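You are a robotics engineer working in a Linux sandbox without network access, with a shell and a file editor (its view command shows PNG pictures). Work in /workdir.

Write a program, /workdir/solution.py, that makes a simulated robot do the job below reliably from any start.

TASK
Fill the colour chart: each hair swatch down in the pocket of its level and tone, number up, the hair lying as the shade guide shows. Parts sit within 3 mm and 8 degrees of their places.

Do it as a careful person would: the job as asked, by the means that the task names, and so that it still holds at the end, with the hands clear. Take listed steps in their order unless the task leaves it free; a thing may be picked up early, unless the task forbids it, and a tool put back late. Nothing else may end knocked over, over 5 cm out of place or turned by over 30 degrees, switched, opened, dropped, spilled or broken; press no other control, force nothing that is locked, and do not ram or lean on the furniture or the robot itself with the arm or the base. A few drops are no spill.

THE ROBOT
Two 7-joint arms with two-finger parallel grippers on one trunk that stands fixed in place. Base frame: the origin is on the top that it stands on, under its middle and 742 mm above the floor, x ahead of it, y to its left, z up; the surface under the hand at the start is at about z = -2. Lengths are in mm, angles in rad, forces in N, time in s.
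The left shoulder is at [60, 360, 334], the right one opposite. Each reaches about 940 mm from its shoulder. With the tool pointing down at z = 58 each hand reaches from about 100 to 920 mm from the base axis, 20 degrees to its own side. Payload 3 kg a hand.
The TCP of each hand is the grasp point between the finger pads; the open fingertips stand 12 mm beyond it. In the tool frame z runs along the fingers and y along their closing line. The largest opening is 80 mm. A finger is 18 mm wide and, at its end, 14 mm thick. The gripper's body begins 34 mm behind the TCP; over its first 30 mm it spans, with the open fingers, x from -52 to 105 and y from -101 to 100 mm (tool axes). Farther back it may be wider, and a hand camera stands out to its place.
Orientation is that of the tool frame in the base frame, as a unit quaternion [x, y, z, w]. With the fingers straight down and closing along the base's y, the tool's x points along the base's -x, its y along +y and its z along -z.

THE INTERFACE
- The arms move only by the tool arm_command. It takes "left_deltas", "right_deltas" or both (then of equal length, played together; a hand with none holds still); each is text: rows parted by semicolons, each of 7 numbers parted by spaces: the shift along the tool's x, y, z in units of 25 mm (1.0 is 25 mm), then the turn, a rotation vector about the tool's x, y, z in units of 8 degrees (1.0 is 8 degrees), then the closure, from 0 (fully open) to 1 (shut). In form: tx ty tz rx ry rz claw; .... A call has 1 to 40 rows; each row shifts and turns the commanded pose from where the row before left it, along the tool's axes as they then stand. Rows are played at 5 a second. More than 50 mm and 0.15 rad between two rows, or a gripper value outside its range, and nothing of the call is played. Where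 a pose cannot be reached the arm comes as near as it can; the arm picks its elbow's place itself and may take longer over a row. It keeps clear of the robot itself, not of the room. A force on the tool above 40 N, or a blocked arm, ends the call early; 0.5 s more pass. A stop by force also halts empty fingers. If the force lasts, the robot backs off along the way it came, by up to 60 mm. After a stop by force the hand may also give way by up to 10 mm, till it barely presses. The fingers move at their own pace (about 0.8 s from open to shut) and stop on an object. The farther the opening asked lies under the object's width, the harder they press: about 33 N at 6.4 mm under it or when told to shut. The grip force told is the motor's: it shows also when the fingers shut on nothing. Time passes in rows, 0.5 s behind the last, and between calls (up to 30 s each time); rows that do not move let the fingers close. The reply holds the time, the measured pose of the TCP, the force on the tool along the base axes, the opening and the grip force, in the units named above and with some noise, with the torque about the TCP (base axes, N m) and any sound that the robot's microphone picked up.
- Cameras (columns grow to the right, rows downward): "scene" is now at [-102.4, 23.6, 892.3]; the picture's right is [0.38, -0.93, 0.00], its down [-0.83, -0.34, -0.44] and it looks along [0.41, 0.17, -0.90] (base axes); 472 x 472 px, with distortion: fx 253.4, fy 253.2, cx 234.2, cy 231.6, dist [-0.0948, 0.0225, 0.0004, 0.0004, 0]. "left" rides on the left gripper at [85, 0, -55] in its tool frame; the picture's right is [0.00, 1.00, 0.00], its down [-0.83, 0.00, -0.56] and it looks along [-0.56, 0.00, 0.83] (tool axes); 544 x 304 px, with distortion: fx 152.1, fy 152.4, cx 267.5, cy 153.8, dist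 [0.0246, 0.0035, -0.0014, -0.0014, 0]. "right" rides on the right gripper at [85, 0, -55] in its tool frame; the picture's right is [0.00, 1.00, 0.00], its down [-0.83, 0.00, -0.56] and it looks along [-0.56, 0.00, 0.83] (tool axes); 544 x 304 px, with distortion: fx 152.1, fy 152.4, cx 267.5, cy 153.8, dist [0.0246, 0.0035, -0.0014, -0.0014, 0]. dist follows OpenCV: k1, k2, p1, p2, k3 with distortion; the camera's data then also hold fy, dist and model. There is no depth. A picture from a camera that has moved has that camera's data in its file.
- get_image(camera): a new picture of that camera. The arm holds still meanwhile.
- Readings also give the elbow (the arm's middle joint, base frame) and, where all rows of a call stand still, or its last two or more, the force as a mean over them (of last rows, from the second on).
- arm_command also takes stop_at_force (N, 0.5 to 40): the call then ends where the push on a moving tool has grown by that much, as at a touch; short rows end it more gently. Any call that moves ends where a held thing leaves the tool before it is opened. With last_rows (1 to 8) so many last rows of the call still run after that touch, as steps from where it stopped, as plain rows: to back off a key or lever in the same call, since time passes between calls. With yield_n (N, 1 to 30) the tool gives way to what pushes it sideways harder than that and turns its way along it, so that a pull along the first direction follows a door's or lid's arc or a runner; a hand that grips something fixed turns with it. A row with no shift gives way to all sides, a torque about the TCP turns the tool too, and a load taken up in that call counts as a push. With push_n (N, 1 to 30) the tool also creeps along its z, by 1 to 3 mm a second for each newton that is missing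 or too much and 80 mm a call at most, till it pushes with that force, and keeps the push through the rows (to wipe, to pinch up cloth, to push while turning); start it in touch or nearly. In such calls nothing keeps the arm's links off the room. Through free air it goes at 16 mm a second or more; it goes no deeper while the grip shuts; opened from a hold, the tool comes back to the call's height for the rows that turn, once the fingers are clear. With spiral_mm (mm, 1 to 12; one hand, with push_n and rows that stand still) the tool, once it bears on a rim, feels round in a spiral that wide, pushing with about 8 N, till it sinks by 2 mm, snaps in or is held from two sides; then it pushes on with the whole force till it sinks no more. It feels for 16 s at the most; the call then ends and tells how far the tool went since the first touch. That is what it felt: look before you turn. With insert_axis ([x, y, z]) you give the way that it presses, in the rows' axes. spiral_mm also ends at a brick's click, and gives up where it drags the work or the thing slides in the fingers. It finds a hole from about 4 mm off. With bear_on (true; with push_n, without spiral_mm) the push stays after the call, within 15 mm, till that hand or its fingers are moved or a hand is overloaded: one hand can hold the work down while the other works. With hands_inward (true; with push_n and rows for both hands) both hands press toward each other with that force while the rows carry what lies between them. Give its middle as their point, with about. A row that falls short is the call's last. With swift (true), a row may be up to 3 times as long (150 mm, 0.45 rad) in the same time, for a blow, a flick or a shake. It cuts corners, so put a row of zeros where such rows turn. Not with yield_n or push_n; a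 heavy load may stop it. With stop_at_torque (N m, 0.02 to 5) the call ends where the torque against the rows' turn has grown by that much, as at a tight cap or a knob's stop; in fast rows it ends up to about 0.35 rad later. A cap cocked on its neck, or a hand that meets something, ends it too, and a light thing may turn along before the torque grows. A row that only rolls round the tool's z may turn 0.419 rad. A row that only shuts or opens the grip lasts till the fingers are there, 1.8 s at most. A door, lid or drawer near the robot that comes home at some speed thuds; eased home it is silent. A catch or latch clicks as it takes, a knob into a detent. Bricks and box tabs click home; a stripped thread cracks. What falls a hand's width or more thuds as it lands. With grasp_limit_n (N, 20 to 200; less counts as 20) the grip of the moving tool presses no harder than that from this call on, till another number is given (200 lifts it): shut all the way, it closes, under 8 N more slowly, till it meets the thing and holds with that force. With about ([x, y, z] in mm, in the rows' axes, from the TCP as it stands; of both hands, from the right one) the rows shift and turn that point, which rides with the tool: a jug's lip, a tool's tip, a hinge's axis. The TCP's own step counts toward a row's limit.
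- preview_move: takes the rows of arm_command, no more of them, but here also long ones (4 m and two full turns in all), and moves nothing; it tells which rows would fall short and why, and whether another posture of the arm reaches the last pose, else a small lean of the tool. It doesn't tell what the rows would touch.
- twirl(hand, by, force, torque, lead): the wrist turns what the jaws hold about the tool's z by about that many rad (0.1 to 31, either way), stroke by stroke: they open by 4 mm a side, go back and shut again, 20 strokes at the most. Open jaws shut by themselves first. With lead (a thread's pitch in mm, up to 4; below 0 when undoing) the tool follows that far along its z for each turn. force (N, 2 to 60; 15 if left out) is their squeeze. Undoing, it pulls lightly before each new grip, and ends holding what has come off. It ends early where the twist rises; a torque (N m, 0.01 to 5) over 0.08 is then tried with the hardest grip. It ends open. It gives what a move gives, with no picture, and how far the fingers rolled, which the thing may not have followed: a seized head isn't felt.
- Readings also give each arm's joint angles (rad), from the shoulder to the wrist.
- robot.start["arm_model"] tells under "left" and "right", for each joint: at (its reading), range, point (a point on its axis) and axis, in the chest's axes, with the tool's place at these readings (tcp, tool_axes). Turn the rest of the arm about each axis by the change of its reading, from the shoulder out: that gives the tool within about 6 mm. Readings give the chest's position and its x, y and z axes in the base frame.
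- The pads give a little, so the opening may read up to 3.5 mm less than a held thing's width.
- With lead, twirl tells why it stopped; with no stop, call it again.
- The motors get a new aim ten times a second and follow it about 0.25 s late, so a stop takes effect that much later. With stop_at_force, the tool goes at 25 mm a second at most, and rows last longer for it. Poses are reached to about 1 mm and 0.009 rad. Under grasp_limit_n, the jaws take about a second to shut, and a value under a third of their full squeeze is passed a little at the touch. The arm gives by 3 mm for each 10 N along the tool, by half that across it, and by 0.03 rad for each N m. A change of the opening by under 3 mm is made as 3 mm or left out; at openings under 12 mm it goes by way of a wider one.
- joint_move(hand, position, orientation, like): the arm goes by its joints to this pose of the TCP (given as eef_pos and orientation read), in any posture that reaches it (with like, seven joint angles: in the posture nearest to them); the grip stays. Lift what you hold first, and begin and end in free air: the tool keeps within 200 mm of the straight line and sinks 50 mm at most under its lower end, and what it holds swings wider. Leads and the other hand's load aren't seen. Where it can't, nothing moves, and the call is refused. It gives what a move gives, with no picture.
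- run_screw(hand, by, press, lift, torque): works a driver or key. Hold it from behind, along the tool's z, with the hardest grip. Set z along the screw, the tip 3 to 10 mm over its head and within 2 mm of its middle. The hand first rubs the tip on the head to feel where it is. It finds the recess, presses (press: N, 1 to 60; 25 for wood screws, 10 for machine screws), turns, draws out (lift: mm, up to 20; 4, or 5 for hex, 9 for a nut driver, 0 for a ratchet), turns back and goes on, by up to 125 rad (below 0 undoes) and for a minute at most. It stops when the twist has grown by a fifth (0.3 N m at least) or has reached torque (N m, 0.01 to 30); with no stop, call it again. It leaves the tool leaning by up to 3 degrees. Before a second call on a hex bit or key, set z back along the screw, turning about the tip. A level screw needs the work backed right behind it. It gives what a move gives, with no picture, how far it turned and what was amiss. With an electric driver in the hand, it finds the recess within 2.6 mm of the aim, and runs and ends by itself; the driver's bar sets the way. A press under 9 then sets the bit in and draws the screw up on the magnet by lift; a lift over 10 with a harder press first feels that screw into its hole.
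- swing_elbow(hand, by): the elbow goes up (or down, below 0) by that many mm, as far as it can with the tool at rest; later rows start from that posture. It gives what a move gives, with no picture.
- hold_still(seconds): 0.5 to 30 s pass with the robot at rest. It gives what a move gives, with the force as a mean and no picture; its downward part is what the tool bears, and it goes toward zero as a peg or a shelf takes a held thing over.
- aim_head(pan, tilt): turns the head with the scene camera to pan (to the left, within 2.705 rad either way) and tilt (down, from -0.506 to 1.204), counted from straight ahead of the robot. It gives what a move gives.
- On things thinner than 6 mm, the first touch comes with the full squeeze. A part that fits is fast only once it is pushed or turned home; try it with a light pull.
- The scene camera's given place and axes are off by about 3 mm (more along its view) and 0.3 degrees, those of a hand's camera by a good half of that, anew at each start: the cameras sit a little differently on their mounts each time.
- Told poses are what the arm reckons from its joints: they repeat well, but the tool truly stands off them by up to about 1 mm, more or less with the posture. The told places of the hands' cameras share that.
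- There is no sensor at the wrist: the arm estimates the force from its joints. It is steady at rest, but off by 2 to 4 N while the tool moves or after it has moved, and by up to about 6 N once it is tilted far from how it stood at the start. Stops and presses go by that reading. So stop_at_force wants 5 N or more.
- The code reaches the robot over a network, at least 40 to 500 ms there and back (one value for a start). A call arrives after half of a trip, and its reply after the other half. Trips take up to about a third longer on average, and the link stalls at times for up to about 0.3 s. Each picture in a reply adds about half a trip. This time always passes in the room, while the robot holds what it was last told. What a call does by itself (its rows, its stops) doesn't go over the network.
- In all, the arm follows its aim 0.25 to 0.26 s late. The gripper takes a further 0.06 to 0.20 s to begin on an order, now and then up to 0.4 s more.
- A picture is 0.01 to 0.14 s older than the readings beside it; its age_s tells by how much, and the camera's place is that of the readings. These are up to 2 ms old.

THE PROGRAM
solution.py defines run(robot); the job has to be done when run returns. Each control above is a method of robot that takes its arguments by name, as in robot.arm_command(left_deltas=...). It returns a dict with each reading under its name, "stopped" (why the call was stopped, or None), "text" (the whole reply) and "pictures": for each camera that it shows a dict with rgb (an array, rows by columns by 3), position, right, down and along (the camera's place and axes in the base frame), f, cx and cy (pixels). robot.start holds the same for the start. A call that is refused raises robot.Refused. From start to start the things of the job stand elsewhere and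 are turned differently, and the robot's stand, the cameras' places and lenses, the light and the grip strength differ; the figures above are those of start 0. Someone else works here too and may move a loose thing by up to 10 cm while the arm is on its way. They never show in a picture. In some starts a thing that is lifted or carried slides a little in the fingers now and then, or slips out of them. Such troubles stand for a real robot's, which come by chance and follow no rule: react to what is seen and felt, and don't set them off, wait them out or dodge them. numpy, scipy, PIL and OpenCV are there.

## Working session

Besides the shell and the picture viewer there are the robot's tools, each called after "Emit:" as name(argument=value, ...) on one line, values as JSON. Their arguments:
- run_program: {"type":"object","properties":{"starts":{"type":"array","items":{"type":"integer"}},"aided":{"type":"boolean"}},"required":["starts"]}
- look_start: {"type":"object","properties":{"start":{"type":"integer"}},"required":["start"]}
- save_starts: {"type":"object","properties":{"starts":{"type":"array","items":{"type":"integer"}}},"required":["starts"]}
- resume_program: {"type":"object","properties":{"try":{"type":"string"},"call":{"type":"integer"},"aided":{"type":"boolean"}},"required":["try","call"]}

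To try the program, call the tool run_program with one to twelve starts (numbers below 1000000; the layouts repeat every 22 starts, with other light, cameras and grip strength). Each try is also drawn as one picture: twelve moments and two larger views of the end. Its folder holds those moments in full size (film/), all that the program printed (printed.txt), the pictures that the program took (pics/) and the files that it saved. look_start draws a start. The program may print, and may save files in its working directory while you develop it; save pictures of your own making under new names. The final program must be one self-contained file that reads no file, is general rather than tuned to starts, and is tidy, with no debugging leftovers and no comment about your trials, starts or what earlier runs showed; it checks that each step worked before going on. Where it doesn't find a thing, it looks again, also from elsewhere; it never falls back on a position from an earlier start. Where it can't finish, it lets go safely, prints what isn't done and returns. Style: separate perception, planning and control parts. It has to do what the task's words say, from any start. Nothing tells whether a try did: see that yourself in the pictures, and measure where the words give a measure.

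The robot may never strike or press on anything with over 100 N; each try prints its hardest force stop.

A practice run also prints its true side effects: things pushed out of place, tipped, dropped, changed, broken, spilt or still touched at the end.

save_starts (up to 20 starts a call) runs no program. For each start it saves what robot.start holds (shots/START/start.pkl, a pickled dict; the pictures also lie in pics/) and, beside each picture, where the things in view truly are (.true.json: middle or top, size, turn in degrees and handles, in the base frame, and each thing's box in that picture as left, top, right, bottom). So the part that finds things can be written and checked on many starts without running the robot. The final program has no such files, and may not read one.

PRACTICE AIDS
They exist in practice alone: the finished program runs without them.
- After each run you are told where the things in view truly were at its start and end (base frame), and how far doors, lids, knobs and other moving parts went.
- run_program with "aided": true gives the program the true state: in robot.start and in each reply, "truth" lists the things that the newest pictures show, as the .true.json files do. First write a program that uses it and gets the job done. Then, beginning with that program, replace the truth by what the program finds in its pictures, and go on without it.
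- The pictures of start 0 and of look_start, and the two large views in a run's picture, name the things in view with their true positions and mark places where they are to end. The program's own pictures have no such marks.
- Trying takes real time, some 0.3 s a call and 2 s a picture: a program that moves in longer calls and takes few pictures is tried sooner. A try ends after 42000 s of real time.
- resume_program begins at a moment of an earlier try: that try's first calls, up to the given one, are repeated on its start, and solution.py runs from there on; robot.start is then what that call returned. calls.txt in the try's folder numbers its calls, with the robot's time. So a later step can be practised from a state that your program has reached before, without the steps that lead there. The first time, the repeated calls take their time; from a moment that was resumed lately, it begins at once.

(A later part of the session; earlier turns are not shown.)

```bash
cd /workdir/dev; sed -n 1,400p src/b_perception.py
```

```text
# ----------------------------------------------------------------------------
# Perception
# ----------------------------------------------------------------------------

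# Bold digits in thousandths of the font size: lines (x0, y0, x1, y1, pen) and
# elliptic arcs (x, y, x radius, y radius, from degrees, to degrees, pen).
GLYPHS = {
    "0": [(278, 402, 173, 243, 0, 180, 60), (278, 286, 173, 243, 180, 360, 60), (110, 286, 110, 402, 74), (446, 286, 446, 402, 74)],
    "1": [(122, 52, 467, 52, 68), (301, 60, 301, 635, 71), (264, 638, 111, 537, 42)],
    "3": [(271, 505, 165, 140, -89, 164, 58), (274, 189, 179, 145, -165, 94, 62)],
    "4": [(392, 47, 392, 637, 66), (339, 646, 60, 226, 28), (78, 192, 490, 192, 69)],
    "6": [(289, 217, 172, 174, 0, 360, 61), (296, 358, 197, 288, 47, 211, 58)],
    "8": [(278, 513, 164, 143, 0, 360, 53), (278, 199, 182, 160, 0, 360, 54)],
    ".": [(139, 58, 139, 91, 85)],
}
NIB, DIGIT_HEIGHT, DIGIT_ADVANCE = (21, 45), 688, 556
TEXEL = 0.25
SWATCH_TEXT_WIDTH = 17.6
PAD_OUTLINE = (8.9, 9.0, -4.8, 10.3)
GUIDE_LIP = 10.0
LEGIBLE = 0.9
TILTED, OVERTURNED = 0.1, 0.8
EDGE_NOISE, LEAST_SHAPE_SCORE = 0.004, 0.43


class View:
    """A picture together with the camera that took it."""

    def __init__(self, picture, mount=np.eye(4), blur=0.9):
        axes = np.column_stack([picture["right"], picture["down"], picture["along"]])
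        self.pose = pose_of(picture["position"], Rotation.from_matrix(axes).as_rotvec()) @ mount
        self.focal = np.array([picture["f"], picture.get("fy", picture["f"])])
        self.centre = np.array([picture["cx"], picture["cy"]])
        self.distortion = picture.get("dist", np.zeros(5))
        self.blur = blur
        self.rgb = np.asarray(picture["rgb"], np.float32)
        self.grey = self.rgb.mean(2)
        red, green, blue = cv2.split(cv2.GaussianBlur(self.rgb, (0, 0), 0.7))
        self.teal = 2 * (green - red) / (red + green + blue + 30)
        self.open = np.ones(self.grey.shape, np.uint8)

    def project(self, points):
        local = (points - place_of(self.pose)) @ self.pose[:3, :3]
        depth = np.maximum(local[..., 2], 1e-3)
        x, y = np.clip(local[..., 0] / depth, -4, 4), np.clip(local[..., 1] / depth, -4, 4)
        k1, k2, p1, p2, k3 = self.distortion
        r2 = x * x + y * y
        gain = 1 + r2 * (k1 + r2 * (k2 + r2 * k3))
        bent = [x * gain + 2 * p1 * x * y + p2 * (r2 + 2 * x * x), y * gain + 2 * p2 * x * y + p1 * (r2 + 2 * y * y)]
        return np.stack(bent, -1) * self.focal + self.centre

    def sample(self, image, points):
        return pixel_values(image, self.project(points))

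    def sees(self, points):
        pixels = self.project(points)
        return ndimage.map_coordinates(self.open, [pixels[..., 1], pixels[..., 0]], order=0) > 0

    def hide(self, points):
        """Leave out what lies behind the convex body with these corners."""
        cv2.fillConvexPoly(self.open, cv2.convexHull(np.round(self.project(points)).astype(np.int32)), 0)

    def hide_gripper(self, tool, opening):
        for side in (-1, 1):
            tip = grid((-11, 11), side * (opening / 2 + np.array([0, 16])), (-7, 13))
            root = grid((-12, 12), side * (opening / 2 + np.array([0, 29])), (-36, -20))
            self.hide(transform(tool, np.vstack([tip, root])))
        for y in span(100, 20):
            self.hide(transform(tool, grid((-22, 24), (y - 11, y + 11), (-60, -32))))

    def hide_swatch(self, pose):
        self.hide(transform(pose, np.vstack([corners(BLOCK_BOX, 2), corners(HAIR_BOX, 2)])))

    def hide_balls(self, balls):
        directions = unit(grid(*[(-1, 0, 1)] * 3))
        for *centre, radius in balls[transform(inverse(self.pose), balls[:, :3])[:, 2] > 150]:
            self.hide(centre + radius * directions)

    def stretch(self, pose):
        """Pixels per mm along the x and y of a frame, as the columns of a matrix."""
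        pixels = self.project(transform(pose, [(0, 0, 0), (1, 0, 0), (0, 1, 0)]))
        return (pixels[1:] - pixels[0]).T

    def sharpness(self, pose):
        """Resolved points per mm in the plane of a frame, in its worse direction."""
        return np.linalg.svd(self.stretch(pose), compute_uv=False)[-1] / self.blur


def pixel_values(image, pixels):
    return ndimage.map_coordinates(image, [pixels[..., 1], pixels[..., 0]], float, order=1, mode="nearest")


def texel_axes(size):
    return np.meshgrid(span(size[0] / 2, TEXEL), span(size[1] / 2, TEXEL), indexing="ij")


def draw_rectangle(size, width, depth):
    x, y = texel_axes(size)
    return np.clip((width / 2 - abs(x)) / TEXEL + 0.5, 0, 1) * np.clip((depth / 2 - abs(y)) / TEXEL + 0.5, 0, 1)


def text_advance(text):
    return DIGIT_ADVANCE * (len(text) - text.count(".") / 2)


def draw_text(size, text, font_size):
    """Share of ink in each texel of a patch with the text in its middle."""
    ink = np.zeros((DIGIT_HEIGHT + 200, int(text_advance(text)) + 200), np.uint8)
    for index, letter in enumerate(text):
        left = 100 + int(text_advance(text[:index]))
        for x, y, *rest, pen in GLYPHS[letter]:
            if len(rest) == 2:
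                cv2.line(ink, (left + x, 100 + y), (left + rest[0], 100 + rest[1]), 1, pen)
            else:
                cv2.ellipse(ink, (left + x, 100 + y), rest[:2], 0, rest[2], rest[3], 1, pen)
    scale = 1000 / font_size
    smooth = cv2.blur(cv2.dilate(ink, np.ones(NIB, np.uint8)).astype(np.float32), (int(TEXEL * scale) | 1,) * 2)
    return pixel_values(smooth, np.stack(texel_axes(size), -1) * scale + np.array(ink.shape[::-1]) / 2)


class Pattern:
    """A flat patch that shows one of several known images."""

    def __init__(self, images, window, step, shadows=False):
        self.images = np.asarray(images, np.float32)
        self.points = grid(span(window[0] / 2, step), span(window[1] / 2, step), [0])
        middle = np.array(self.images.shape[1:]) // 2
        self.texels = tuple((np.round(self.points[:, :2] / TEXEL).astype(int) + middle).T)
        self.shading = np.linalg.qr(np.hstack([self.points + UP] + shadows * [self.points[:, :1] ** 2]))[0]

    def normalised(self, values):
        """Values without their brightness, contrast and even shading."""
        return unit(values - values @ self.shading @ self.shading.T)

    def expected(self, view, pose):
        """The images as that camera would blur them."""
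        pixels = grid(span(4, TEXEL), span(4, TEXEL)) @ view.stretch(pose).T
        kernel = np.exp(-0.5 * (length(pixels) / view.blur) ** 2).reshape(len(span(4, TEXEL)), -1)
        blurred = [cv2.filter2D(image, -1, kernel / kernel.sum()) for image in self.images]
        return self.normalised(np.array([image[self.texels] for image in blurred]))

    def seen(self, view, poses):
        return self.normalised(view.sample(view.grey, transform(poses, self.points)))

    def match(self, view, poses):
        """Correlation with each image, for one pose or for a stack of nearby poses."""
        typical = poses if poses.ndim == 2 else poses[len(poses) // 2]
        return self.seen(view, poses) @ self.expected(view, typical).T

    def in_sight(self, view, pose, share=0.99):
        facing = unit(place_of(view.pose) - place_of(pose)) @ pose[:3, 2] > 0.15
        return facing and view.sees(transform(pose, self.points)).mean() >= share


def draw_swatch_top(shade, size=(30, 30)):
    ink = draw_text(size, shade, 1000 * SWATCH_TEXT_WIDTH / text_advance(shade))
    return 0.45 + 0.55 * draw_rectangle(size, BLOCK_WIDTH, BLOCK_DEPTH) - 0.9 * ink


NUMBER = Pattern([draw_swatch_top(shade) for shade in SHADES], (17, 11), 0.5, shadows=True)
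NUMBER_PLACE = shift(z=BLOCK_HEIGHT)
RIM = Pattern([draw_rectangle((44, 40), 28.4, 24.4) - draw_rectangle((44, 40), 21.6, 17.6)], (34, 30), 1)
RIM_PLACE = shift(z=RIM_HEIGHT - 0.4)
LEVEL_HEADING = Pattern([-draw_text((40, 30), level, 23) for level in LEVELS], (30, 18), 1)
LEVEL_PLACES = [shift(x - 0.5, -171, BOARD_HEIGHT) for x in COLUMN_X]
TONE_HEADING = Pattern([-draw_text((40, 36), tone, 30.5) for tone in TONES], (30, 26), 1)
TONE_PLACES = [shift(-121.1, y - 4.7, BOARD_HEIGHT) for y in ROW_Y]
RULE = Pattern([-draw_rectangle((20, 16), 30, 0.7)], (10, 6), 0.5)
RULE_PLACES = [shift(x, y - 54.85, BOARD_HEIGHT) for x in span(92, 46) for y in ROW_Y]


def refine(pose, spread, clues, prior=None):
    """Fit a thing's pose to clues (view, pattern, image index, place on the thing).

    spread tells how far it may be off the prior along and about its own axes.
    """
    spread = np.asarray(spread, float)
    free = np.flatnonzero(spread)
    prior = pose if prior is None else prior
    expected = [pattern.expected(view, pose @ place)[index] for view, pattern, index, place in clues]

    def posed(values):
        change = np.zeros(6)
        change[free] = values * spread[free]
        return prior @ pose_of(change[:3], change[3:])

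    def misfit(values):
        trial = posed(values)
        seen = [pattern.seen(view, trial @ place) for view, pattern, _, place in clues]
        return np.concatenate([a - b for a, b in zip(seen, expected)] + [0.02 * values])

    start = np.r_[place_of(inverse(prior) @ pose), turn_between(prior, pose)][free] / spread[free]
    return posed(least_squares(misfit, start + 1e-3, method="lm", xtol=1e-4, ftol=1e-6, max_nfev=200).x)


def climb(score, start, steps, halvings=4):
    """Pattern search for the best of a score that takes a stack of parameter rows."""
    best, steps = np.asarray(start, float), np.asarray(steps, float)
    around = grid(*[(0, -1, 1)] * len(best))
    for _ in range(80):
        trials = best + around * steps
        scores = score(trials)
        best = trials[scores.argmax()]
        if scores.argmax() == 0:
            steps, halvings = steps / 2, halvings - 1
            if halvings < 0:
                break
    return best, scores.max()


def find_camera_mount(views, tools):
    """How far a hand camera sits off its told place, from the edges of the open finger pads."""
    half, back, top, tip = PAD_OUTLINE
    share = np.linspace(0.25, 0.8, 8)[:, None]
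    edges, outward = [], []
    for side in (-1, 1):
        inner, outer = side * (FULL_OPENING / 2 + 1), side * (FULL_OPENING / 2 + back)
        line = np.array([(half, inner, tip), (half, outer, tip), (half, outer, top), (-half, outer, top), (-half, inner, top)])
        edges += [a + share * (b - a) for a, b in zip(line, line[1:])]
        outward += [(0, 0, 1), (0, side, 0), (0, side, 0), (-1.5, 0, 0)]
    edges, outward = np.array(edges), 0.6 * np.array(outward)[:, None]

    def contrast(mounts):
        steps = []
        for view, tool in zip(views, tools):
            offsets = (mounts @ view.pose[:3, :3].T)[:, None, None]
            light, dark = (view.sample(view.grey, transform(tool, edges + s * outward) - offsets) for s in (1, -1))
            steps.append(np.arcsinh((light - dark) / 10).mean((1, 2)))
        return np.mean(steps, 0)

    trials = grid(span(6, 0.6), span(6, 0.6), span(9, 1))
    return pose_of(climb(contrast, trials[contrast(trials).argmax()], (0.3, 0.3, 0.5))[0])


def table_likeness(view):
    """Picture with 1 where the table's teal shows and 0 where something else does."""
    values = view.teal[(view.open > 0) & (view.grey > 30)]
    table = np.median(values[values > np.percentile(values, 97) - 0.1])
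    return np.clip((view.teal - table + 0.15) / 0.1, 0, 1)


def outline_samples(outline, gap, count=12):
    """Points just inside and just outside the edges of a flat counter-clockwise outline."""
    outline = np.asarray(outline, float)
    normal = unit(np.cross(outline[1] - outline[0], outline[2] - outline[1]))
    share = np.linspace(0.04, 0.96, count)[:, None]
    on = np.vstack([a + share * (b - a) for a, b in zip(outline, outline[1:])])
    inward = np.repeat(unit(np.cross(normal, np.diff(outline, axis=0))), count, 0)
    return on + gap * inward, on - gap * inward


def find_outline(view, outline, height, trials):
    """The level pose, near one of the trials (x, y, yaw), at which an outline stands out from the table."""
    table = table_likeness(view)

    def contrast(rows, gaps):
        poses = level_pose(rows[:, 0], rows[:, 1], height, rows[:, 2])
        scores = []
        for gap in gaps:
            inside, outside = (view.sample(table, transform(poses, p)) for p in outline_samples(outline, gap))
            scores.append((outside * (1 - inside) - inside).mean(1))
        return np.mean(scores, 0)

    rough = np.concatenate([contrast(part, [18]) for part in np.array_split(trials, 20)])
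    fine = functools.partial(contrast, gaps=(3, 7, 14))
    fits = [climb(fine, start, (6, 6, 0.03)) for start in trials[np.argsort(-rough)[:5]]]
    (x, y, yaw), score = max(fits, key=lambda fit: fit[1])
    return level_pose(x, y, height, yaw) if score > 0.3 else None


def find_chart_outline(view):
    """Rough pose of the chart, taken to face the robot."""
    (x0, y0, _), (x1, y1, z) = BOARD_BOX
    outline = [(x0, y0, z), (x1, y0, z), (x1, y1, z), (x0, y1, z), (x0, y0, z)]
    return find_outline(view, outline, -5.0, grid(np.arange(150, 750, 20), span(500, 20), span(1.5, 0.1) - np.pi / 2))


def find_guide(view, chart):
    """Pose of the shade guide's foot, from the lower part of its leaning face."""
    x, y, z = GUIDE_WIDTH / 2, GUIDE_DEPTH / 4, GUIDE_HEIGHT / 4
    outline = np.array([(-x, y, z), (-x, 0, 0), (0, 0, 0), (x, 0, 0), (x, y, z)]) + (0, GUIDE_LIP, 0)
    trials = grid(np.arange(200, 900, 20), span(600, 20), yaw_of(chart.pose) + span(0.8, 0.08))
    return find_outline(view, outline, chart.table, trials)


def guide_corners(guide, margin=0.0):
    section = [(-margin, 0), (GUIDE_DEPTH + margin, 0), (GUIDE_DEPTH, GUIDE_HEIGHT + margin)]
    return transform(guide, [(s * (GUIDE_WIDTH / 2 + margin), y, z) for s in (-1, 1) for y, z in section])


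def chart_clues(view, chart, filled=()):
    """The chart's marks in sight: headings, empty pockets and the numbers in filled ones."""
    marks = [(LEVEL_HEADING, LEVELS.index(level), place) for level, place in zip(chart.levels, LEVEL_PLACES)]
    marks += [(TONE_HEADING, TONES.index(tone), place) for tone, place in zip(chart.tones, TONE_PLACES)]
    for index, shade in enumerate(SHADES):
        seat = chart.seat(shade)
        marks.append((NUMBER, index, seat @ NUMBER_PLACE) if shade in filled else (RIM, 0, seat @ RIM_PLACE))
    return [(view, *mark) for mark in marks if mark[0].in_sight(view, chart.pose @ mark[2])]


def clue_scores(clues, poses):
    return np.array([pattern.match(view, poses @ place)[..., index] for view, pattern, index, place in clues])


def locate_chart(view, rough):
    """Exact pose of the chart from its pockets' rims, or None."""
    clues = [clue for clue in chart_clues(view, Chart(rough)) if clue[1] is RIM]
    if len(clues) < 6:
        return None

    def score(rows):
        return clue_scores(clues, rough @ level_pose(*rows.T)).mean(0)

    trials = grid(span(15, 2.5), span(15, 2.5), [0], span(0.03, 0.03))
    best, _ = climb(score, trials[score(trials).argmax()], (1.5, 1.5, 3, 0.01), 1)
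    pose = refine(rough @ level_pose(*best), (5, 5, 5, 0, 0, 0.05), clues)
    return pose if np.median(clue_scores(clues, pose)) > 0.6 else None


def read_headings(views, pose, pattern, places, names):
    """The order of the chart's levels or tones, or None where it can't be read."""
    scores = np.zeros((len(places), len(names)))
    near = pose_of(grid(span(2, 1), span(2, 1), [0]))
    for view, (row, place) in itertools.product(views, enumerate(places)):
        if pattern.in_sight(view, pose @ place):
            scores[row] = np.maximum(scores[row], pattern.match(view, pose @ place @ near).max(0))
    rows, order = linear_sum_assignment(-scores)
    return tuple(names[i] for i in order) if np.sort(scores[rows, order])[1] > 0.75 else None


def read_chart(views, rough):
    """The chart as the last of these views shows it, with its headings, or None."""
    pose = locate_chart(views[-1], rough)
    if pose is None:
        return None
    levels = read_headings(views, pose, LEVEL_HEADING, LEVEL_PLACES, LEVELS)
    tones = read_headings(views, pose, TONE_HEADING, TONE_PLACES, TONES)
    return Chart(pose, levels, tones) if levels and tones else None


def find_blur(view, chart):
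    """The blur, in pixels, with which this camera shows the chart's headings."""
    clues = [clue for clue in chart_clues(view, chart) if clue[1] is not RIM]
    scores = {view.blur: 0.0}
    for view.blur in np.arange(0.5, 1.7, 0.1) if clues else ():
        scores[view.blur] = clue_scores(clues, chart.pose).mean()
    view.blur = max(scores, key=scores.get)
    return view.blur


def find_camera_lean(view, tool, chart):
    """The turn of a hand camera about the fingers that makes the chart lie level, and the chart's pose then."""
    seen = refine(chart.pose, (5, 5, 5, 0.01, 0.01, 0.02), chart_clues(view, chart))
    turn = pose_of(place_of(tool), np.cross(seen[:3, 2], UP)) @ pose_of(-place_of(tool))
    return inverse(view.pose) @ turn @ view.pose, level_pose(*place_of(turn @ seen), yaw_of(seen))


def locate_pocket(view, chart, shade, filled):
    """Pose of one pocket as this camera sees it, from the marks between it and the camera."""
    seat = chart.seat(shade)
    middle = (place_of(seat) + place_of(inverse(chart.pose) @ view.pose)) / 2
    clues = chart_clues(view, chart, filled)
    clues += [(view, RULE, 0, place) for place in RULE_PLACES if RULE.in_sight(view, chart.pose @ place)]
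    clues = [clue for clue in clues if length((place_of(clue[3]) - middle)[:2]) < 105]
    if sum(clue[1] not in (NUMBER, RULE) for clue in clues) >= 2:
        clues = [clue for clue in clues if clue[1] is not NUMBER]
    pose = chart.pose
    for least in (-1, 0.7):
        clues = [clue for clue, score in zip(clues, clue_scores(clues, pose)) if score > least]
        if len(clues) < 2:
            return chart.pose @ seat
        pose = refine(pose, (1, 1, 1, 0, 0, 0.005), clues, chart.pose)
    return pose @ seat


@dataclass
class Reading:
    """A swatch's number as one picture shows it."""

    pose: np.ndarray
    scores: np.ndarray
    sharpness: float

    @property
    def shade(self):
        return SHADES[self.scores.argmax()]

    @property
    def evidence(self):
        """Log-likelihood of each shade against the best one."""
        misfit = np.log(1.02 - self.scores)
        return min(self.sharpness, 2.0) ** 2 * (misfit.min() - misfit)


def number_clues(views, shade):
    return [(view, NUMBER, SHADES.index(shade), NUMBER_PLACE) for view in views]


def fit_number(view, starts, lean):
    """The reading that fits best, from a starting pose for each of a few likely shades."""
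```

```bash
cd /workdir/dev; sed -n 401,710p src/b_perception.py
```

```text
    poses = [refine(start, (3, 3, 1 + 10 * lean, lean, lean, 0.2), number_clues([view], shade)) for shade, start in starts]
    matches = np.array([NUMBER.match(view, pose @ NUMBER_PLACE) for pose in poses])
    best = poses[matches.max(1).argmax()]
    return Reading(best, matches.max(0), view.sharpness(best @ NUMBER_PLACE))


def read_number(view, guess):
    """Read the number of a block that lies near the guess, any way round, level or tilted."""
    steps = grid(span(2, 1), span(2, 1), [0], span(0.24, 0.12))
    trials = [guess @ level_pose(0, 0, 0, quarter * np.pi / 2) @ level_pose(*steps.T) for quarter in range(4)]
    rough = np.vstack([NUMBER.match(view, poses @ NUMBER_PLACE) for poses in trials])
    if rough.max() < 0.55:
        return None
    likely = np.argsort(-rough.max(0))[:4]
    reading = fit_number(view, [(SHADES[i], np.vstack(trials)[rough[:, i].argmax()]) for i in likely], 0)
    tilted = fit_number(view, [(reading.shade, reading.pose)], 0.3)
    if tilt_of(tilted.pose) > TILTED and 1 - tilted.scores.max() < 0.8 * (1 - reading.scores.max()):
        reading = fit_number(view, [(SHADES[i], tilted.pose) for i in np.argsort(-tilted.scores)[:4]], 0.3)
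    least = 0.92 if tilt_of(reading.pose) > TILTED else 0.88
    return reading if reading.scores.max() > least and legible(view, reading.pose, -0.03) else None


def legible(view, pose, spare=0.0):
    return NUMBER.in_sight(view, pose @ NUMBER_PLACE, 0.9 + spare) and view.sharpness(pose @ NUMBER_PLACE) > LEGIBLE + spare


def find_numbers(view, chart, around, reach):
    """Readings of all blocks that stand number up within reach of a point."""
    axis = span(reach + 15, 1.0)
    points = grid(around[0] + axis, around[1] + axis, [0]).reshape(len(axis), len(axis), 3)
    points[..., 2] = chart.floor(points) + BLOCK_HEIGHT
    top_view = view.sample(view.grey, points).astype(np.float32)
    block = ndimage.gaussian_filter(NUMBER.images.mean(0), 0.9 / TEXEL)
    yaws = np.arange(0, 180, 15)
    turned = [ndimage.rotate(block, yaw, reshape=False, order=1, mode="nearest")[8:-8:4, 8:-8:4] for yaw in yaws]
    matches = np.array([cv2.matchTemplate(top_view, image, cv2.TM_CCOEFF_NORMED) for image in turned])
    border = len(turned[0]) // 2
    points = points[border:-border, border:-border]
    best = matches.max(0) * view.sees(points)
    peaks = np.argwhere((best == ndimage.maximum_filter(best, 11)) & (best > 0.4))
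    readings = []
    for i, j in sorted(peaks, key=lambda peak: -best[tuple(peak)])[:16]:
        guess = level_pose(*(points[i, j] - BLOCK_HEIGHT * UP), np.radians(yaws[matches[:, i, j].argmax()]))
        known = any(length(place_of(other.pose) - place_of(guess)) < 14 for other in readings)
        if not known and legible(view, guess):
            readings += filter(None, [read_number(view, guess)])
    return readings


def find_held(view, tool, held, shade):
    """The held swatch's pose in the tool's frame, in case it has slid between the fingers."""
    believed, clues = tool @ held, number_clues([view], shade)
    y, z, pitch = grid(span(9, 1), span(8, 2), span(0.45, 0.15)).T
    trials = believed @ NUMBER_PLACE @ pose_of(np.c_[0 * y, y, z], pitch[:, None] * (1, 0, 0)) @ inverse(NUMBER_PLACE)
    starts = [believed, *trials[np.argsort(-clue_scores(clues, trials)[0])[:2]]]
    fits = [refine(start, (0.5, 3, 3, 0.15, 0.01, 0.02), clues, believed) for start in starts]
    seen = max(fits, key=lambda fit: clue_scores(clues, fit)[0])
    slide, turn = place_of(inverse(believed) @ seen) * (0, 1, 1), turn_between(believed, seen) * (1, 0, 0)
    slid = clue_scores(clues, seen)[0] > 0.85 and (length(slide) > 2 or length(turn) > TILTED)
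    return held @ pose_of(slide, turn) if slid else held


def edge_map(view, blur):
    """For each pixel a complex number: twice the direction of the edge there, 1 long if it is a clear one."""
    down, right = np.gradient(np.log(cv2.GaussianBlur(view.rgb, (0, 0), 0.7) + 20), axis=(0, 1))
    doubled = (down - 1j * right) ** 2
    return ndimage.gaussian_filter(view.open * doubled.sum(2) / (abs(doubled).sum(2) + EDGE_NOISE), blur)


def block_edges():
    """The block's edges as rows of points, and the normals of the two faces at each."""
    half = np.array([BLOCK_WIDTH, BLOCK_DEPTH, BLOCK_HEIGHT]) / 2
    lines, normals = [], []
    for axis, a, b in itertools.product(range(3), (-1, 1), (-1, 1)):
        lines.append(np.roll(grid(np.linspace(-0.9, 0.9, len(HAIR_SECTIONS)), [a], [b]), axis, 1) * half + BLOCK_MIDDLE)
        normals.append(np.roll([(0, a, 0), (0, 0, b)], axis, 1))
    return np.array(lines), np.array(normals)


BLOCK_EDGES, EDGE_FACES = block_edges()


def hair_outlines(towards):
    """The two lines that bound the hair, seen from each of these directions."""
    y, z, wide, thick = HAIR_SECTIONS.T
    halves = np.column_stack([wide, 0 * y, thick])
    outward = unit(np.cross(towards, (0, 1, 0))[:, None] * halves) * halves
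    return np.column_stack([0 * y, y, z]) + np.stack([outward, -outward], 1)


def shape_scores(views, edge_maps, poses):
    """How well the pictures' edges follow the block and the hair of a swatch at each pose, 1 at best."""
    found, sought = np.zeros((2, 2, len(poses)))
    for view, edges in zip(views, edge_maps):
        towards = unit(np.einsum("ni,nij->nj", place_of(view.pose) - place_of(poses), poses[:, :3, :3]) - BLOCK_MIDDLE)
        facing = (EDGE_FACES @ towards.T).max(1).T > 0.1
        for part, (lines, shown) in enumerate([(BLOCK_EDGES, facing[..., None]), (hair_outlines(towards), 1)]):
            pixels = view.project(transform(poses[:, None], lines))
            middles = np.clip((pixels[:, :, 1:] + pixels[:, :, :-1] + 1) / 2, 0, np.array(edges.shape[::-1]) - 1).astype(int)
            steps = np.diff(pixels, axis=2) @ (1, 1j) + 1e-6
            weights = shown * np.minimum(abs(steps), 4) * (0.2 + 0.8 * view.open[middles[..., 1], middles[..., 0]])
            found[part] += (weights * (edges[middles[..., 1], middles[..., 0]] * steps.conj() / steps).real).sum((1, 2))
            sought[part] += weights.sum((1, 2))
    shares = found / (sought + 5)
    return (shares.mean(0) + shares.min(0)) / 2


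def find_bright_faces(views, chart, around, reach, count):
    """Places over the table or the chart where all pictures show something as light and wide as a block."""
    axis, heights = span(reach, 2.5), chart.table + np.arange(15, 56, 2.5)
    points = grid(around[0] + axis, around[1] + axis, heights).reshape(len(axis), len(axis), -1, 3)
    light = np.zeros(points.shape[:3])
    for view in views:
        white = np.log(ndimage.grey_opening(cv2.GaussianBlur(view.rgb.min(2), (0, 0), 0.7), 5) + 10)
        standing_out = ndimage.gaussian_filter(np.clip(white - ndimage.grey_opening(white, 41), 0, 0.3), 3.5)
        light += np.sqrt(np.where(view.sees(points), view.sample(standing_out, points), 0.05))
    peaks = light == ndimage.maximum_filter(light, 7)
    return points[peaks][np.argsort(-light[peaks])[:count]]


def likely_attitudes():
    """The ways round that a fallen swatch may lie, or stand on its end."""
    yaws = np.arange(40) * np.pi / 20
    angles = np.vstack([grid(yaws, span(0.6, 0.2), np.arange(12) * np.pi / 6), grid(yaws, [-np.pi / 2], [0])])
    return pose_of(turn=Rotation.from_euler("ZXY", angles).as_rotvec())


def find_shape(views, chart, around, reach, known):
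    """Pose of a swatch that lies any way up near a point and is none of the known ones, or None."""
    rough, fine = ([edge_map(view, blur) for view in views] for blur in (2.2, 0.8))
    taken = np.array([*map(block_middle, known), 1000 * UP])

    def possible(places):
        return (length(places[:, None] - taken).min(1) > 12) & (places[:, 2] > chart.floor(places) + 4)

    def score(blocks, edge_maps):
        return shape_scores(views, edge_maps, blocks @ pose_of(-BLOCK_MIDDLE)) * possible(place_of(blocks))

    places = find_bright_faces(views, chart, around, reach, 30) - BLOCK_MIDDLE
    trials = [moved(likely_attitudes(), place) for place in places[possible(places)][:6]]
    if not trials:
        return None
    blocks = np.vstack([poses[np.argsort(-score(poses, rough))[:24]] for poses in trials])
    random = np.random.default_rng(0)
    for size in np.geomspace(3.5, 0.3, 24):
        nudges = size * np.vstack([np.zeros(6), random.normal(size=(30, 6))])
        trials = blocks[:, None] @ pose_of(0.6 * nudges[:, :3], nudges[:, 3:] * (0.035, 0.07, 0.035))
        scores = score(trials.reshape(-1, 4, 4), rough if size > 1.2 else fine).reshape(len(blocks), -1)
        kept = np.argsort(-scores.max(1))[:int(0.8 * len(blocks)) + 3]
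        blocks = trials[kept, scores[kept].argmax(1)]
    return blocks[0] @ pose_of(-BLOCK_MIDDLE) if scores.max() > LEAST_SHAPE_SCORE else None


def find_table(view, chart):
    """The smallest rectangle round all that shows of the table top."""
    points = grid(np.arange(-500, 1300, 10), span(1100, 10), [chart.table]).reshape(180, -1, 3)
    top = (view.sample(table_likeness(view), points) > 0.5) & view.sees(points)
    labels, _ = ndimage.label(ndimage.binary_opening(top, iterations=2))
    points = points[(np.bincount(labels.ravel())[labels] > 150) & (labels > 0)]
    angle = np.radians(cv2.minAreaRect(points[:, :2].astype(np.float32))[2])
    frame = level_pose(0, 0, chart.table, yaw_of(chart.pose) + wrapped(4 * (angle - yaw_of(chart.pose))) / 4)
    local = transform(inverse(frame), points)
    return Table(frame @ pose_of((local.max(0) + local.min(0)) / 2), np.ptp(local, axis=0)[:2] / 2)


def find_spots(view, table):
    """Middles of the swatch-sized things on the table: those seen whole, and those partly hidden."""
    step = 3.0
    x, y = (span(half - 30, step) for half in table.half)
    points = transform(table.pose, grid(x, y, [10])).reshape(len(x), len(y), 3)
    seen = view.sees(points)
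    labels, count = ndimage.label(ndimage.binary_opening(seen & (view.sample(table_likeness(view), points) < 0.6)))
    border = ~ndimage.binary_erosion(seen, iterations=2)
    whole, partial = [], []
    for blob in (labels == label for label in range(1, count + 1)):
        if 200 < blob.sum() * step ** 2 < 8000:
            (partial if border[blob].mean() > 0.2 else whole).append(points[blob].mean(0) - 10 * UP)
    return whole, partial


@dataclass(eq=False)
class Swatch:
    """What is known about one swatch. It has no shade until its number has been read."""

    pose: np.ndarray
    evidence: np.ndarray = 0.0
    sharpness: float = 0.0

    @property
    def shade(self):
        return SHADES[self.evidence.argmax()] if np.any(self.evidence) else None

    @property
    def level(self):
        return self.shade is not None and tilt_of(self.pose) < TILTED

    def __str__(self):
        return f"swatch {self.shade}" if self.shade else "an overturned swatch"

    def take_in(self, view, reading):
        """Add a reading; a fainter one than before changes the pose only where it clearly disagrees with it."""
        known, seen = (place_of(pose @ NUMBER_PLACE) for pose in (self.pose, reading.pose))
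        aside = length(np.cross(seen - known, unit(place_of(view.pose) - known)))
        if reading.sharpness > 0.85 * self.sharpness or aside > 2.5 or not self.lies_at(reading.pose, 8, 0.15):
            self.pose, self.sharpness = reading.pose, reading.sharpness
        self.evidence = self.evidence + reading.evidence

    def lies_at(self, pose, distance, angle):
        return length(block_middle(self.pose) - block_middle(pose)) < distance and length(turn_between(self.pose, pose)) < angle

    def distance(self, point):
        """How far a point is from the swatch's middle line, seen from above."""
        return length(transform(self.pose, grid([0], range(-40, 1, 5), [8]))[:, :2] - point[:2]).min()


def locate_swatch(views, swatch):
    """The pose that fits a swatch's number in all of these pictures."""
    lean = 0.0 if swatch.level else 0.3
    return refine(swatch.pose, (3, 3, 1 + 10 * lean, lean, lean, 0.2), number_clues(views, swatch.shade))


class Scene:
    """All that has been seen so far."""

    def __init__(self, table, chart, guide):
        self.table, self.chart, self.guide = table, chart, guide
        self.swatches = []

    def seated(self, swatch):
        if not swatch.level:
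            return False
        error = inverse(self.chart.pocket(swatch.shade)) @ swatch.pose
        return length(place_of(error) * (1, 1, 0.7)) < 2.8 and abs(yaw_of(error)) < 0.12

    def filled(self):
        return {swatch.shade for swatch in self.swatches if self.seated(swatch)}

    def loose(self):
        return [swatch for swatch in self.swatches if not self.seated(swatch)]

    def astray(self):
        """The loose swatches that lie on the chart, wholly or in part."""
        raised = [swatch for swatch in self.loose() if not swatch.level or swatch.pose[2, 3] > self.chart.table + BOARD_HEIGHT / 2]
        return [swatch for swatch in raised if self.chart.floor(transform(swatch.pose, corners(SWATCH_BOX))).max() > self.chart.table]

    def near(self, point, distance):
        return sorted((swatch for swatch in self.swatches if swatch.distance(point) < distance), key=lambda swatch: swatch.distance(point))

    def lacking(self):
        """How many swatches are unaccounted for."""
        return max(0, len(SHADES) - len({swatch.shade or swatch for swatch in self.swatches}))

    def doubles(self):
        counts = collections.Counter(swatch.shade for swatch in self.swatches)
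        return [swatch for swatch in self.swatches if swatch.shade and counts[swatch.shade] > 1]

    def forget(self, swatch):
        self.swatches = [known for known in self.swatches if known is not swatch]

    def note(self, view, around, reach):
        """Take in the numbers that a picture shows near a point; tells which swatches those are."""
        seen = []
        for reading in find_numbers(view, self.chart, around, reach):
            swatch = next((known for known in self.swatches if known.lies_at(reading.pose, 10, 0.5)), None)
            if swatch is None:
                swatch = Swatch(reading.pose)
                self.swatches = [known for known in self.swatches if not known.lies_at(reading.pose, 14, 4)] + [swatch]
            swatch.take_in(view, reading)
            seen.append(swatch)
        return seen

    def note_shape(self, views, around):
        """Take in a swatch that these pictures show near a point, but not its number."""
        pose = find_shape(views, self.chart, around, 90, [swatch.pose for swatch in self.swatches])
        if pose is not None:
            self.swatches.append(Swatch(pose))

    def spots(self, view):
        """Places on the table where a picture shows something that may be a swatch, whole or in part."""
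        view.hide(transform(self.chart.pose, corners(BOARD_BOX, 6)))
        view.hide(transform(self.chart.pose, corners(TABS_BOX, 6)))
        view.hide(guide_corners(self.guide, 8))
        view.hide(corners(POST_FOOT_BOX))
        view.hide(corners(POST_PLATE, 4))
        for plate in ARM_PLATES:
            view.hide(corners(plate, 4))
        return find_spots(view, self.table)

    def least_seen(self, views, tried):
        """The place on the table, near the chart and not yet tried, of which these pictures show least."""
        points = transform(self.chart.pose, grid(span(660, 15), span(480, 15), [10])).reshape(len(span(660, 15)), -1, 3)
        free = (self.table.edge_distance(points) > 30) & (self.chart.floor(points) == self.chart.table) & (points[..., 0] > -100)
        free &= box_distance(transform(inverse(self.guide), points), GUIDE_BOX) > 0
        for box in (POST_FOOT_BOX, *ARM_PLATES):
            free &= box_distance(points[..., :2], np.array(box)[:, :2]) > 0
        for place in tried:
            free &= length(points - place) > 90
        unseen = free * 0.1 ** np.sum([view.sees(points) for view in views], 0)
        likely = np.exp(-(length(points - place_of(self.chart.pose)) / 500) ** 4)
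        chance = ndimage.gaussian_filter(unseen * likely, 3) * unseen ** 0.1
        return points[np.unravel_index(chance.argmax(), chance.shape)]
```

```bash
cd /workdir/dev; cat t_plan.py; cat setup.py; cat build.sh; ./build.sh; export OMP_NUM_THREADS=1; (timeout 560 python3 t_plan.py 0 9 11 13 14 > /tmp/p1.txt 2>&1 &  timeout 560 python3 t_plan.py 15 18 20 21 > /tmp/p2.txt 2>&1; wait); cat /tmp/p1.txt /tmp/p2.txt | cut -c1-220
```

```text
from common import load,truth,pickle
from sol import *
import time,sys
np.set_printoptions(suppress=True,precision=2,linewidth=200)
rng=np.random.default_rng(0);S=pickle.load(open('scenes.pkl','rb'));n=collections.Counter()
def desc(g): 
    h,l=heading_and_lean(g.tool);return 'h%d pitch %d'%(round(np.degrees(h)),round(np.degrees(np.arcsin(g.tool[2,0]))))
for i in map(int,sys.argv[1:]):
    s=load(i);c,g,o=S[i];ch=Chart(c);chest=pose_of(s['chest position']);t0=time.time()
    arms={h:Arm(s['arm_model'][h],chest) for h in HANDS};sc=Scene(Table(*o),ch,g);pl=Planner(arms,sc)
    P=[level_pose(*t['centre'][:2],c[2,3],np.radians(t['yaw']))@shift(0,20) for t in truth(i) if t['name']=='hair swatch']
    perm=np.random.default_rng(i).permutation(16)
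    sc.swatches=[Swatch(p,np.eye(16)[k]) for p,k in zip(P,perm)]
    tools={h:pose_of(s[h+'_eef_pos'],Rotation.from_quat(s[h+'_orientation']).as_rotvec()) for h in HANDS};J={h:np.array(s[h+'_joint angles']) for h in HANDS};rows=[0]
    def go(h,goal,op,sw=None,held=None):
        t=time.time();r=next(routes(pl.room(h,sw,J[other_hand(h)]),tools[h],J[h],goal,op,held),None)
        if r is None or time.time()-t>2: print('    ROUTE',r is not None,h,place_of(tools[h]),place_of(goal),'%.1fs'%(time.time()-t))
        if r is not None:
            r,q=r;rows[0]+=len(r);n['elbow']+=safe_stretch(pl.room(h,sw,J[other_hand(h)]),J[h],r,q)<len(r)-1
            for a,b in zip(r,r[1:]): assert length(turn_between(a,b))<.149
            if held is not None and r[:,2,3].max()>c[2,3]+90: print('    high carry',r[:,2,3].max().round())
        tools[h]=goal;J[h]=arms[h].solve(goal[None])[0][0]
    for h in HANDS: go(h,pl.rests[h],80)
    for sw in sc.swatches:
        if not pl.outlooks(place_of(sw.pose)+18*UP,65,tools): print('no outlook',place_of(sw.pose))
    act=None
    for k in range(40):
        if not sc.loose():break
        m=pl.next_move(sc.swatches,act);n[m.kind]+=1
        if m.kind is None: print('   STUCK',[(place_of(w.pose).round(),np.degrees(yaw_of(w.pose)).round()) for w in sc.loose()]);break
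        if m.cost>EASY or m.kind!='insert': print('  ',m.kind,m.hand,'%.1f'%m.cost,place_of(m.swatch.pose)[:2].round(),np.degrees(yaw_of(m.swatch.pose)).round(),desc(m.grasp),m.grasp.opening,'z%d'%m.grasp.tool[2,3],(place_of(m.target)-place_of(m.swatch.pose))[:2].round(),'INTR'*int(pl.room(m.hand).intrusion((m.swatch.pose@m.grasp.tool)[None])[0]>0))
        if act and act!=m.hand: go(act,pl.rests[act],32)
        act=m.hand;go(act,moved(m.swatch.pose@m.grasp.tool,LIFT*UP),32)
        goal=moved(m.target@m.grasp.tool,(LIFT-10*(m.kind=='insert'))*UP)
        if m.kind in('push','drag'): tools[act]=goal;J[act]=arms[act].solve(goal[None])[0][0]
        else: go(act,goal,20,m.swatch,inverse(m.grasp.tool))
        m.swatch.pose=m.target
        for _ in range(20*(m.kind=='push')):
            P=m.target@level_pose(*rng.normal(0,6,2)-(0,10),0,rng.normal(0,.5))@shift(y=10)
            if pl.room(act,m.swatch).ground_slack(P[None])[0]>0: m.swatch.pose=P;break
    print('L',i,'moves',k,'rows',rows,'%.0fs'%(time.time()-t0),flush=True)
print(n)
from common import load,truth,pickle,loadpic
from sol import *
import time,sys
np.set_printoptions(suppress=True,precision=2,linewidth=200)
S=pickle.load(open('/workdir/dev/scenes.pkl','rb'))
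def desc(g): 
    h,l=heading_and_lean(g.tool);return 'h%d pitch %d'%(round(np.degrees(h)),round(np.degrees(np.arcsin(g.tool[2,0]))))
def setup(i):
    s=load(i);c,g,o=S[i];ch=Chart(c);chest=pose_of(s['chest position'])
    arms={h:Arm(s['arm_model'][h],chest) for h in HANDS};sc=Scene(Table(*o),ch,g);pl=Planner(arms,sc)
    P=[level_pose(*t['centre'][:2],c[2,3],np.radians(t['yaw']))@shift(0,20) for t in truth(i) if t['name']=='hair swatch']
    perm=np.random.default_rng(i).permutation(16)
    sc.swatches=[Swatch(p,np.eye(16)[k]) for p,k in zip(P,perm)]
    return sc,pl
def only(sc,x,y):
    sc.swatches=[min(sc.swatches,key=lambda w:length(place_of(w.pose)[:2]-(x,y)))];return sc.swatches[0]
#!/bin/bash
# build.sh [debug]
cd /workdir/dev; cat src/[a-y]_*.py > sol.py
if [ -n "$1" ]; then cat sol.py "$@" > ../solution.py; else cp sol.py ../solution.py; fi
   relay left 4.2 [117. -80.] 20.0 h-90 pitch -24 32.0 z21 [145.  77.] 
   relay right 6.7 [270. 388.] 174.0 h0 pitch 20 32.0 z29 [127. -49.] 
   drag right 11.8 [ 76. -15.] 123.0 h60 pitch 52 0 z32 [75. 49.] 
   drag left 14.1 [ 55. 216.] -127.0 h-140 pitch 52 80.0 z32 [ 55. -71.] 
L 0 moves 20 rows [809] 52s
   relay left 5.2 [475. -56.] -8.0 h180 pitch 0 32.0 z26 [ -44. -126.] 
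   relay left 5.2 [  97. -222.] 126.0 h-90 pitch -24 32.0 z21 [134.  44.] 
    high carry 98.0
   push right 6.6 [ 82. 191.] 173.0 h115 pitch -15 80.0 z16 [ 89. -11.] 
   push right 10.3 [195. 320.] 172.0 h-25 pitch 35 80.0 z17 [-13. -89.] 
   drag left 12.6 [ 59. -64.] -7.0 h160 pitch 52 0 z32 [ 55. -71.] 
   push left 4.7 [ 115. -135.] -7.0 h60 pitch 0 80.0 z14 [ 48. -36.] 
L 9 moves 22 rows [938] 65s
   push right 4.4 [142. 202.] 113.0 h150 pitch 0 80.0 z14 [60. -7.] 
   relay right 5.0 [530. 139.] -35.0 h180 pitch 0 32.0 z26 [-48.  17.] 
   relay left 8.0 [  64. -121.] 131.0 h0 pitch 20 32.0 z29 [ 164. -112.] 
    high carry 87.0
L 11 moves 18 rows [837] 30s
   push left 4.3 [ 178. -222.] -146.0 h165 pitch 0 80.0 z14 [-20.  57.] 
   push right 5.3 [ 628. -335.] -122.0 h-130 pitch 0 80.0 z14 [-66. -61.] 
   push left 7.5 [ 217. -326.] -119.0 h-20 pitch 35 80.0 z17 [-25.  87.] 
   push left 4.3 [ 197. -245.] -123.0 h135 pitch 0 80.0 z14 [-13.  59.] 
   drag right 11.3 [ 69. 215.] -73.0 h-20 pitch -15 80.0 z32 [ 88. -20.] 
   push right 3.8 [157. 195.] -73.0 h105 pitch 0 80.0 z14 [ 16. -25.] 
L 13 moves 22 rows [784] 58s
   relay left 3.2 [137. -79.] 58.0 h-90 pitch -12 32.0 z20 [59. 82.] 
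   push right 4.1 [288. 374.] 121.0 h150 pitch -15 80.0 z16 [30.  1.] 
   relay left 5.6 [485.  69.] 127.0 h0 pitch -12 32.0 z28 [-172.  -77.] 
   relay right 6.2 [451.  26.] -8.0 h180 pitch -12 32.0 z28 [-104.  -85.] 
   relay right 7.2 [108. 100.] -126.0 h180 pitch -24 32.0 z29 [ 77. -35.] 
   drag left 13.7 [ 17. -98.] 114.0 h20 pitch 52 80.0 z32 [82. 37.] 
   push left 5.7 [ 99. -62.] 114.0 h-15 pitch 35 80.0 z17 [89. 14.] 
L 14 moves 22 rows [889] 82s
Counter({'insert': 78, 'elbow': 31, 'push': 11, 'relay': 10, 'drag': 5})
   relay right 5.0 [ 527. -266.] -18.0 h180 pitch 0 32.0 z26 [-43.  -2.] 
   relay left 5.3 [527.  73.] 20.0 h180 pitch 0 32.0 z26 [-6. 85.] 
   push left 5.4 [ 118. -106.] 153.0 h35 pitch 20 80.0 z16 [ 33. -50.] 
   push left 5.7 [ 252. -368.] 20.0 h75 pitch -24 80.0 z16 [60.  5.] 
   relay left 6.1 [542. -34.] -2.0 h180 pitch -12 32.0 z28 [ -69. -154.] 
   relay right 7.0 [110.  85.] -172.0 h0 pitch 20 32.0 z29 [131.  74.] 
   push right 7.5 [  38. -171.] 124.0 h135 pitch 35 80.0 z17 [ 88. -17.] 
   drag right 12.2 [170. 358.] 112.0 h40 pitch 52 80.0 z32 [ 83. -35.] 
L 15 moves 24 rows [906] 142s
   push left 4.8 [155. -32.] -12.0 h-75 pitch -15 80.0 z16 [60.  3.] 
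   drag right 11.0 [212. 397.] 102.0 h60 pitch 44 0 z33 [ 75. -49.] 
L 18 moves 17 rows [770] 26s
   push right 6.0 [127. 234.] 127.0 h150 pitch -24 80.0 z16 [89. 11.] 
   relay right 6.9 [497. -31.] -143.0 h0 pitch -12 32.0 z28 [-96. 167.] 
   push right 8.1 [189. 323.] 78.0 h130 pitch 35 80.0 z17 [  5. -90.] 
   relay right 2.6 [197. 230.] 69.0 h-90 pitch 0 32.0 z18 [171. -87.] 
   drag left 13.2 [ 81. 254.] -71.0 h-160 pitch 52 80.0 z32 [ 68. -59.] 
   push right 4.3 [149. 194.] -71.0 h90 pitch 0 80.0 z14 [ 10. -28.] 
L 20 moves 22 rows [958] 48s
   drag right 10.2 [147. 263.] -69.0 h0 pitch -26 80.0 z33 [ 82. -37.] 
L 21 moves 17 rows [633] 15s
Counter({'insert': 63, 'elbow': 16, 'push': 7, 'relay': 6, 'drag': 4})
```

```bash
cd /workdir/dev; ./build.sh dbg.py
```

```text
(no output)
```

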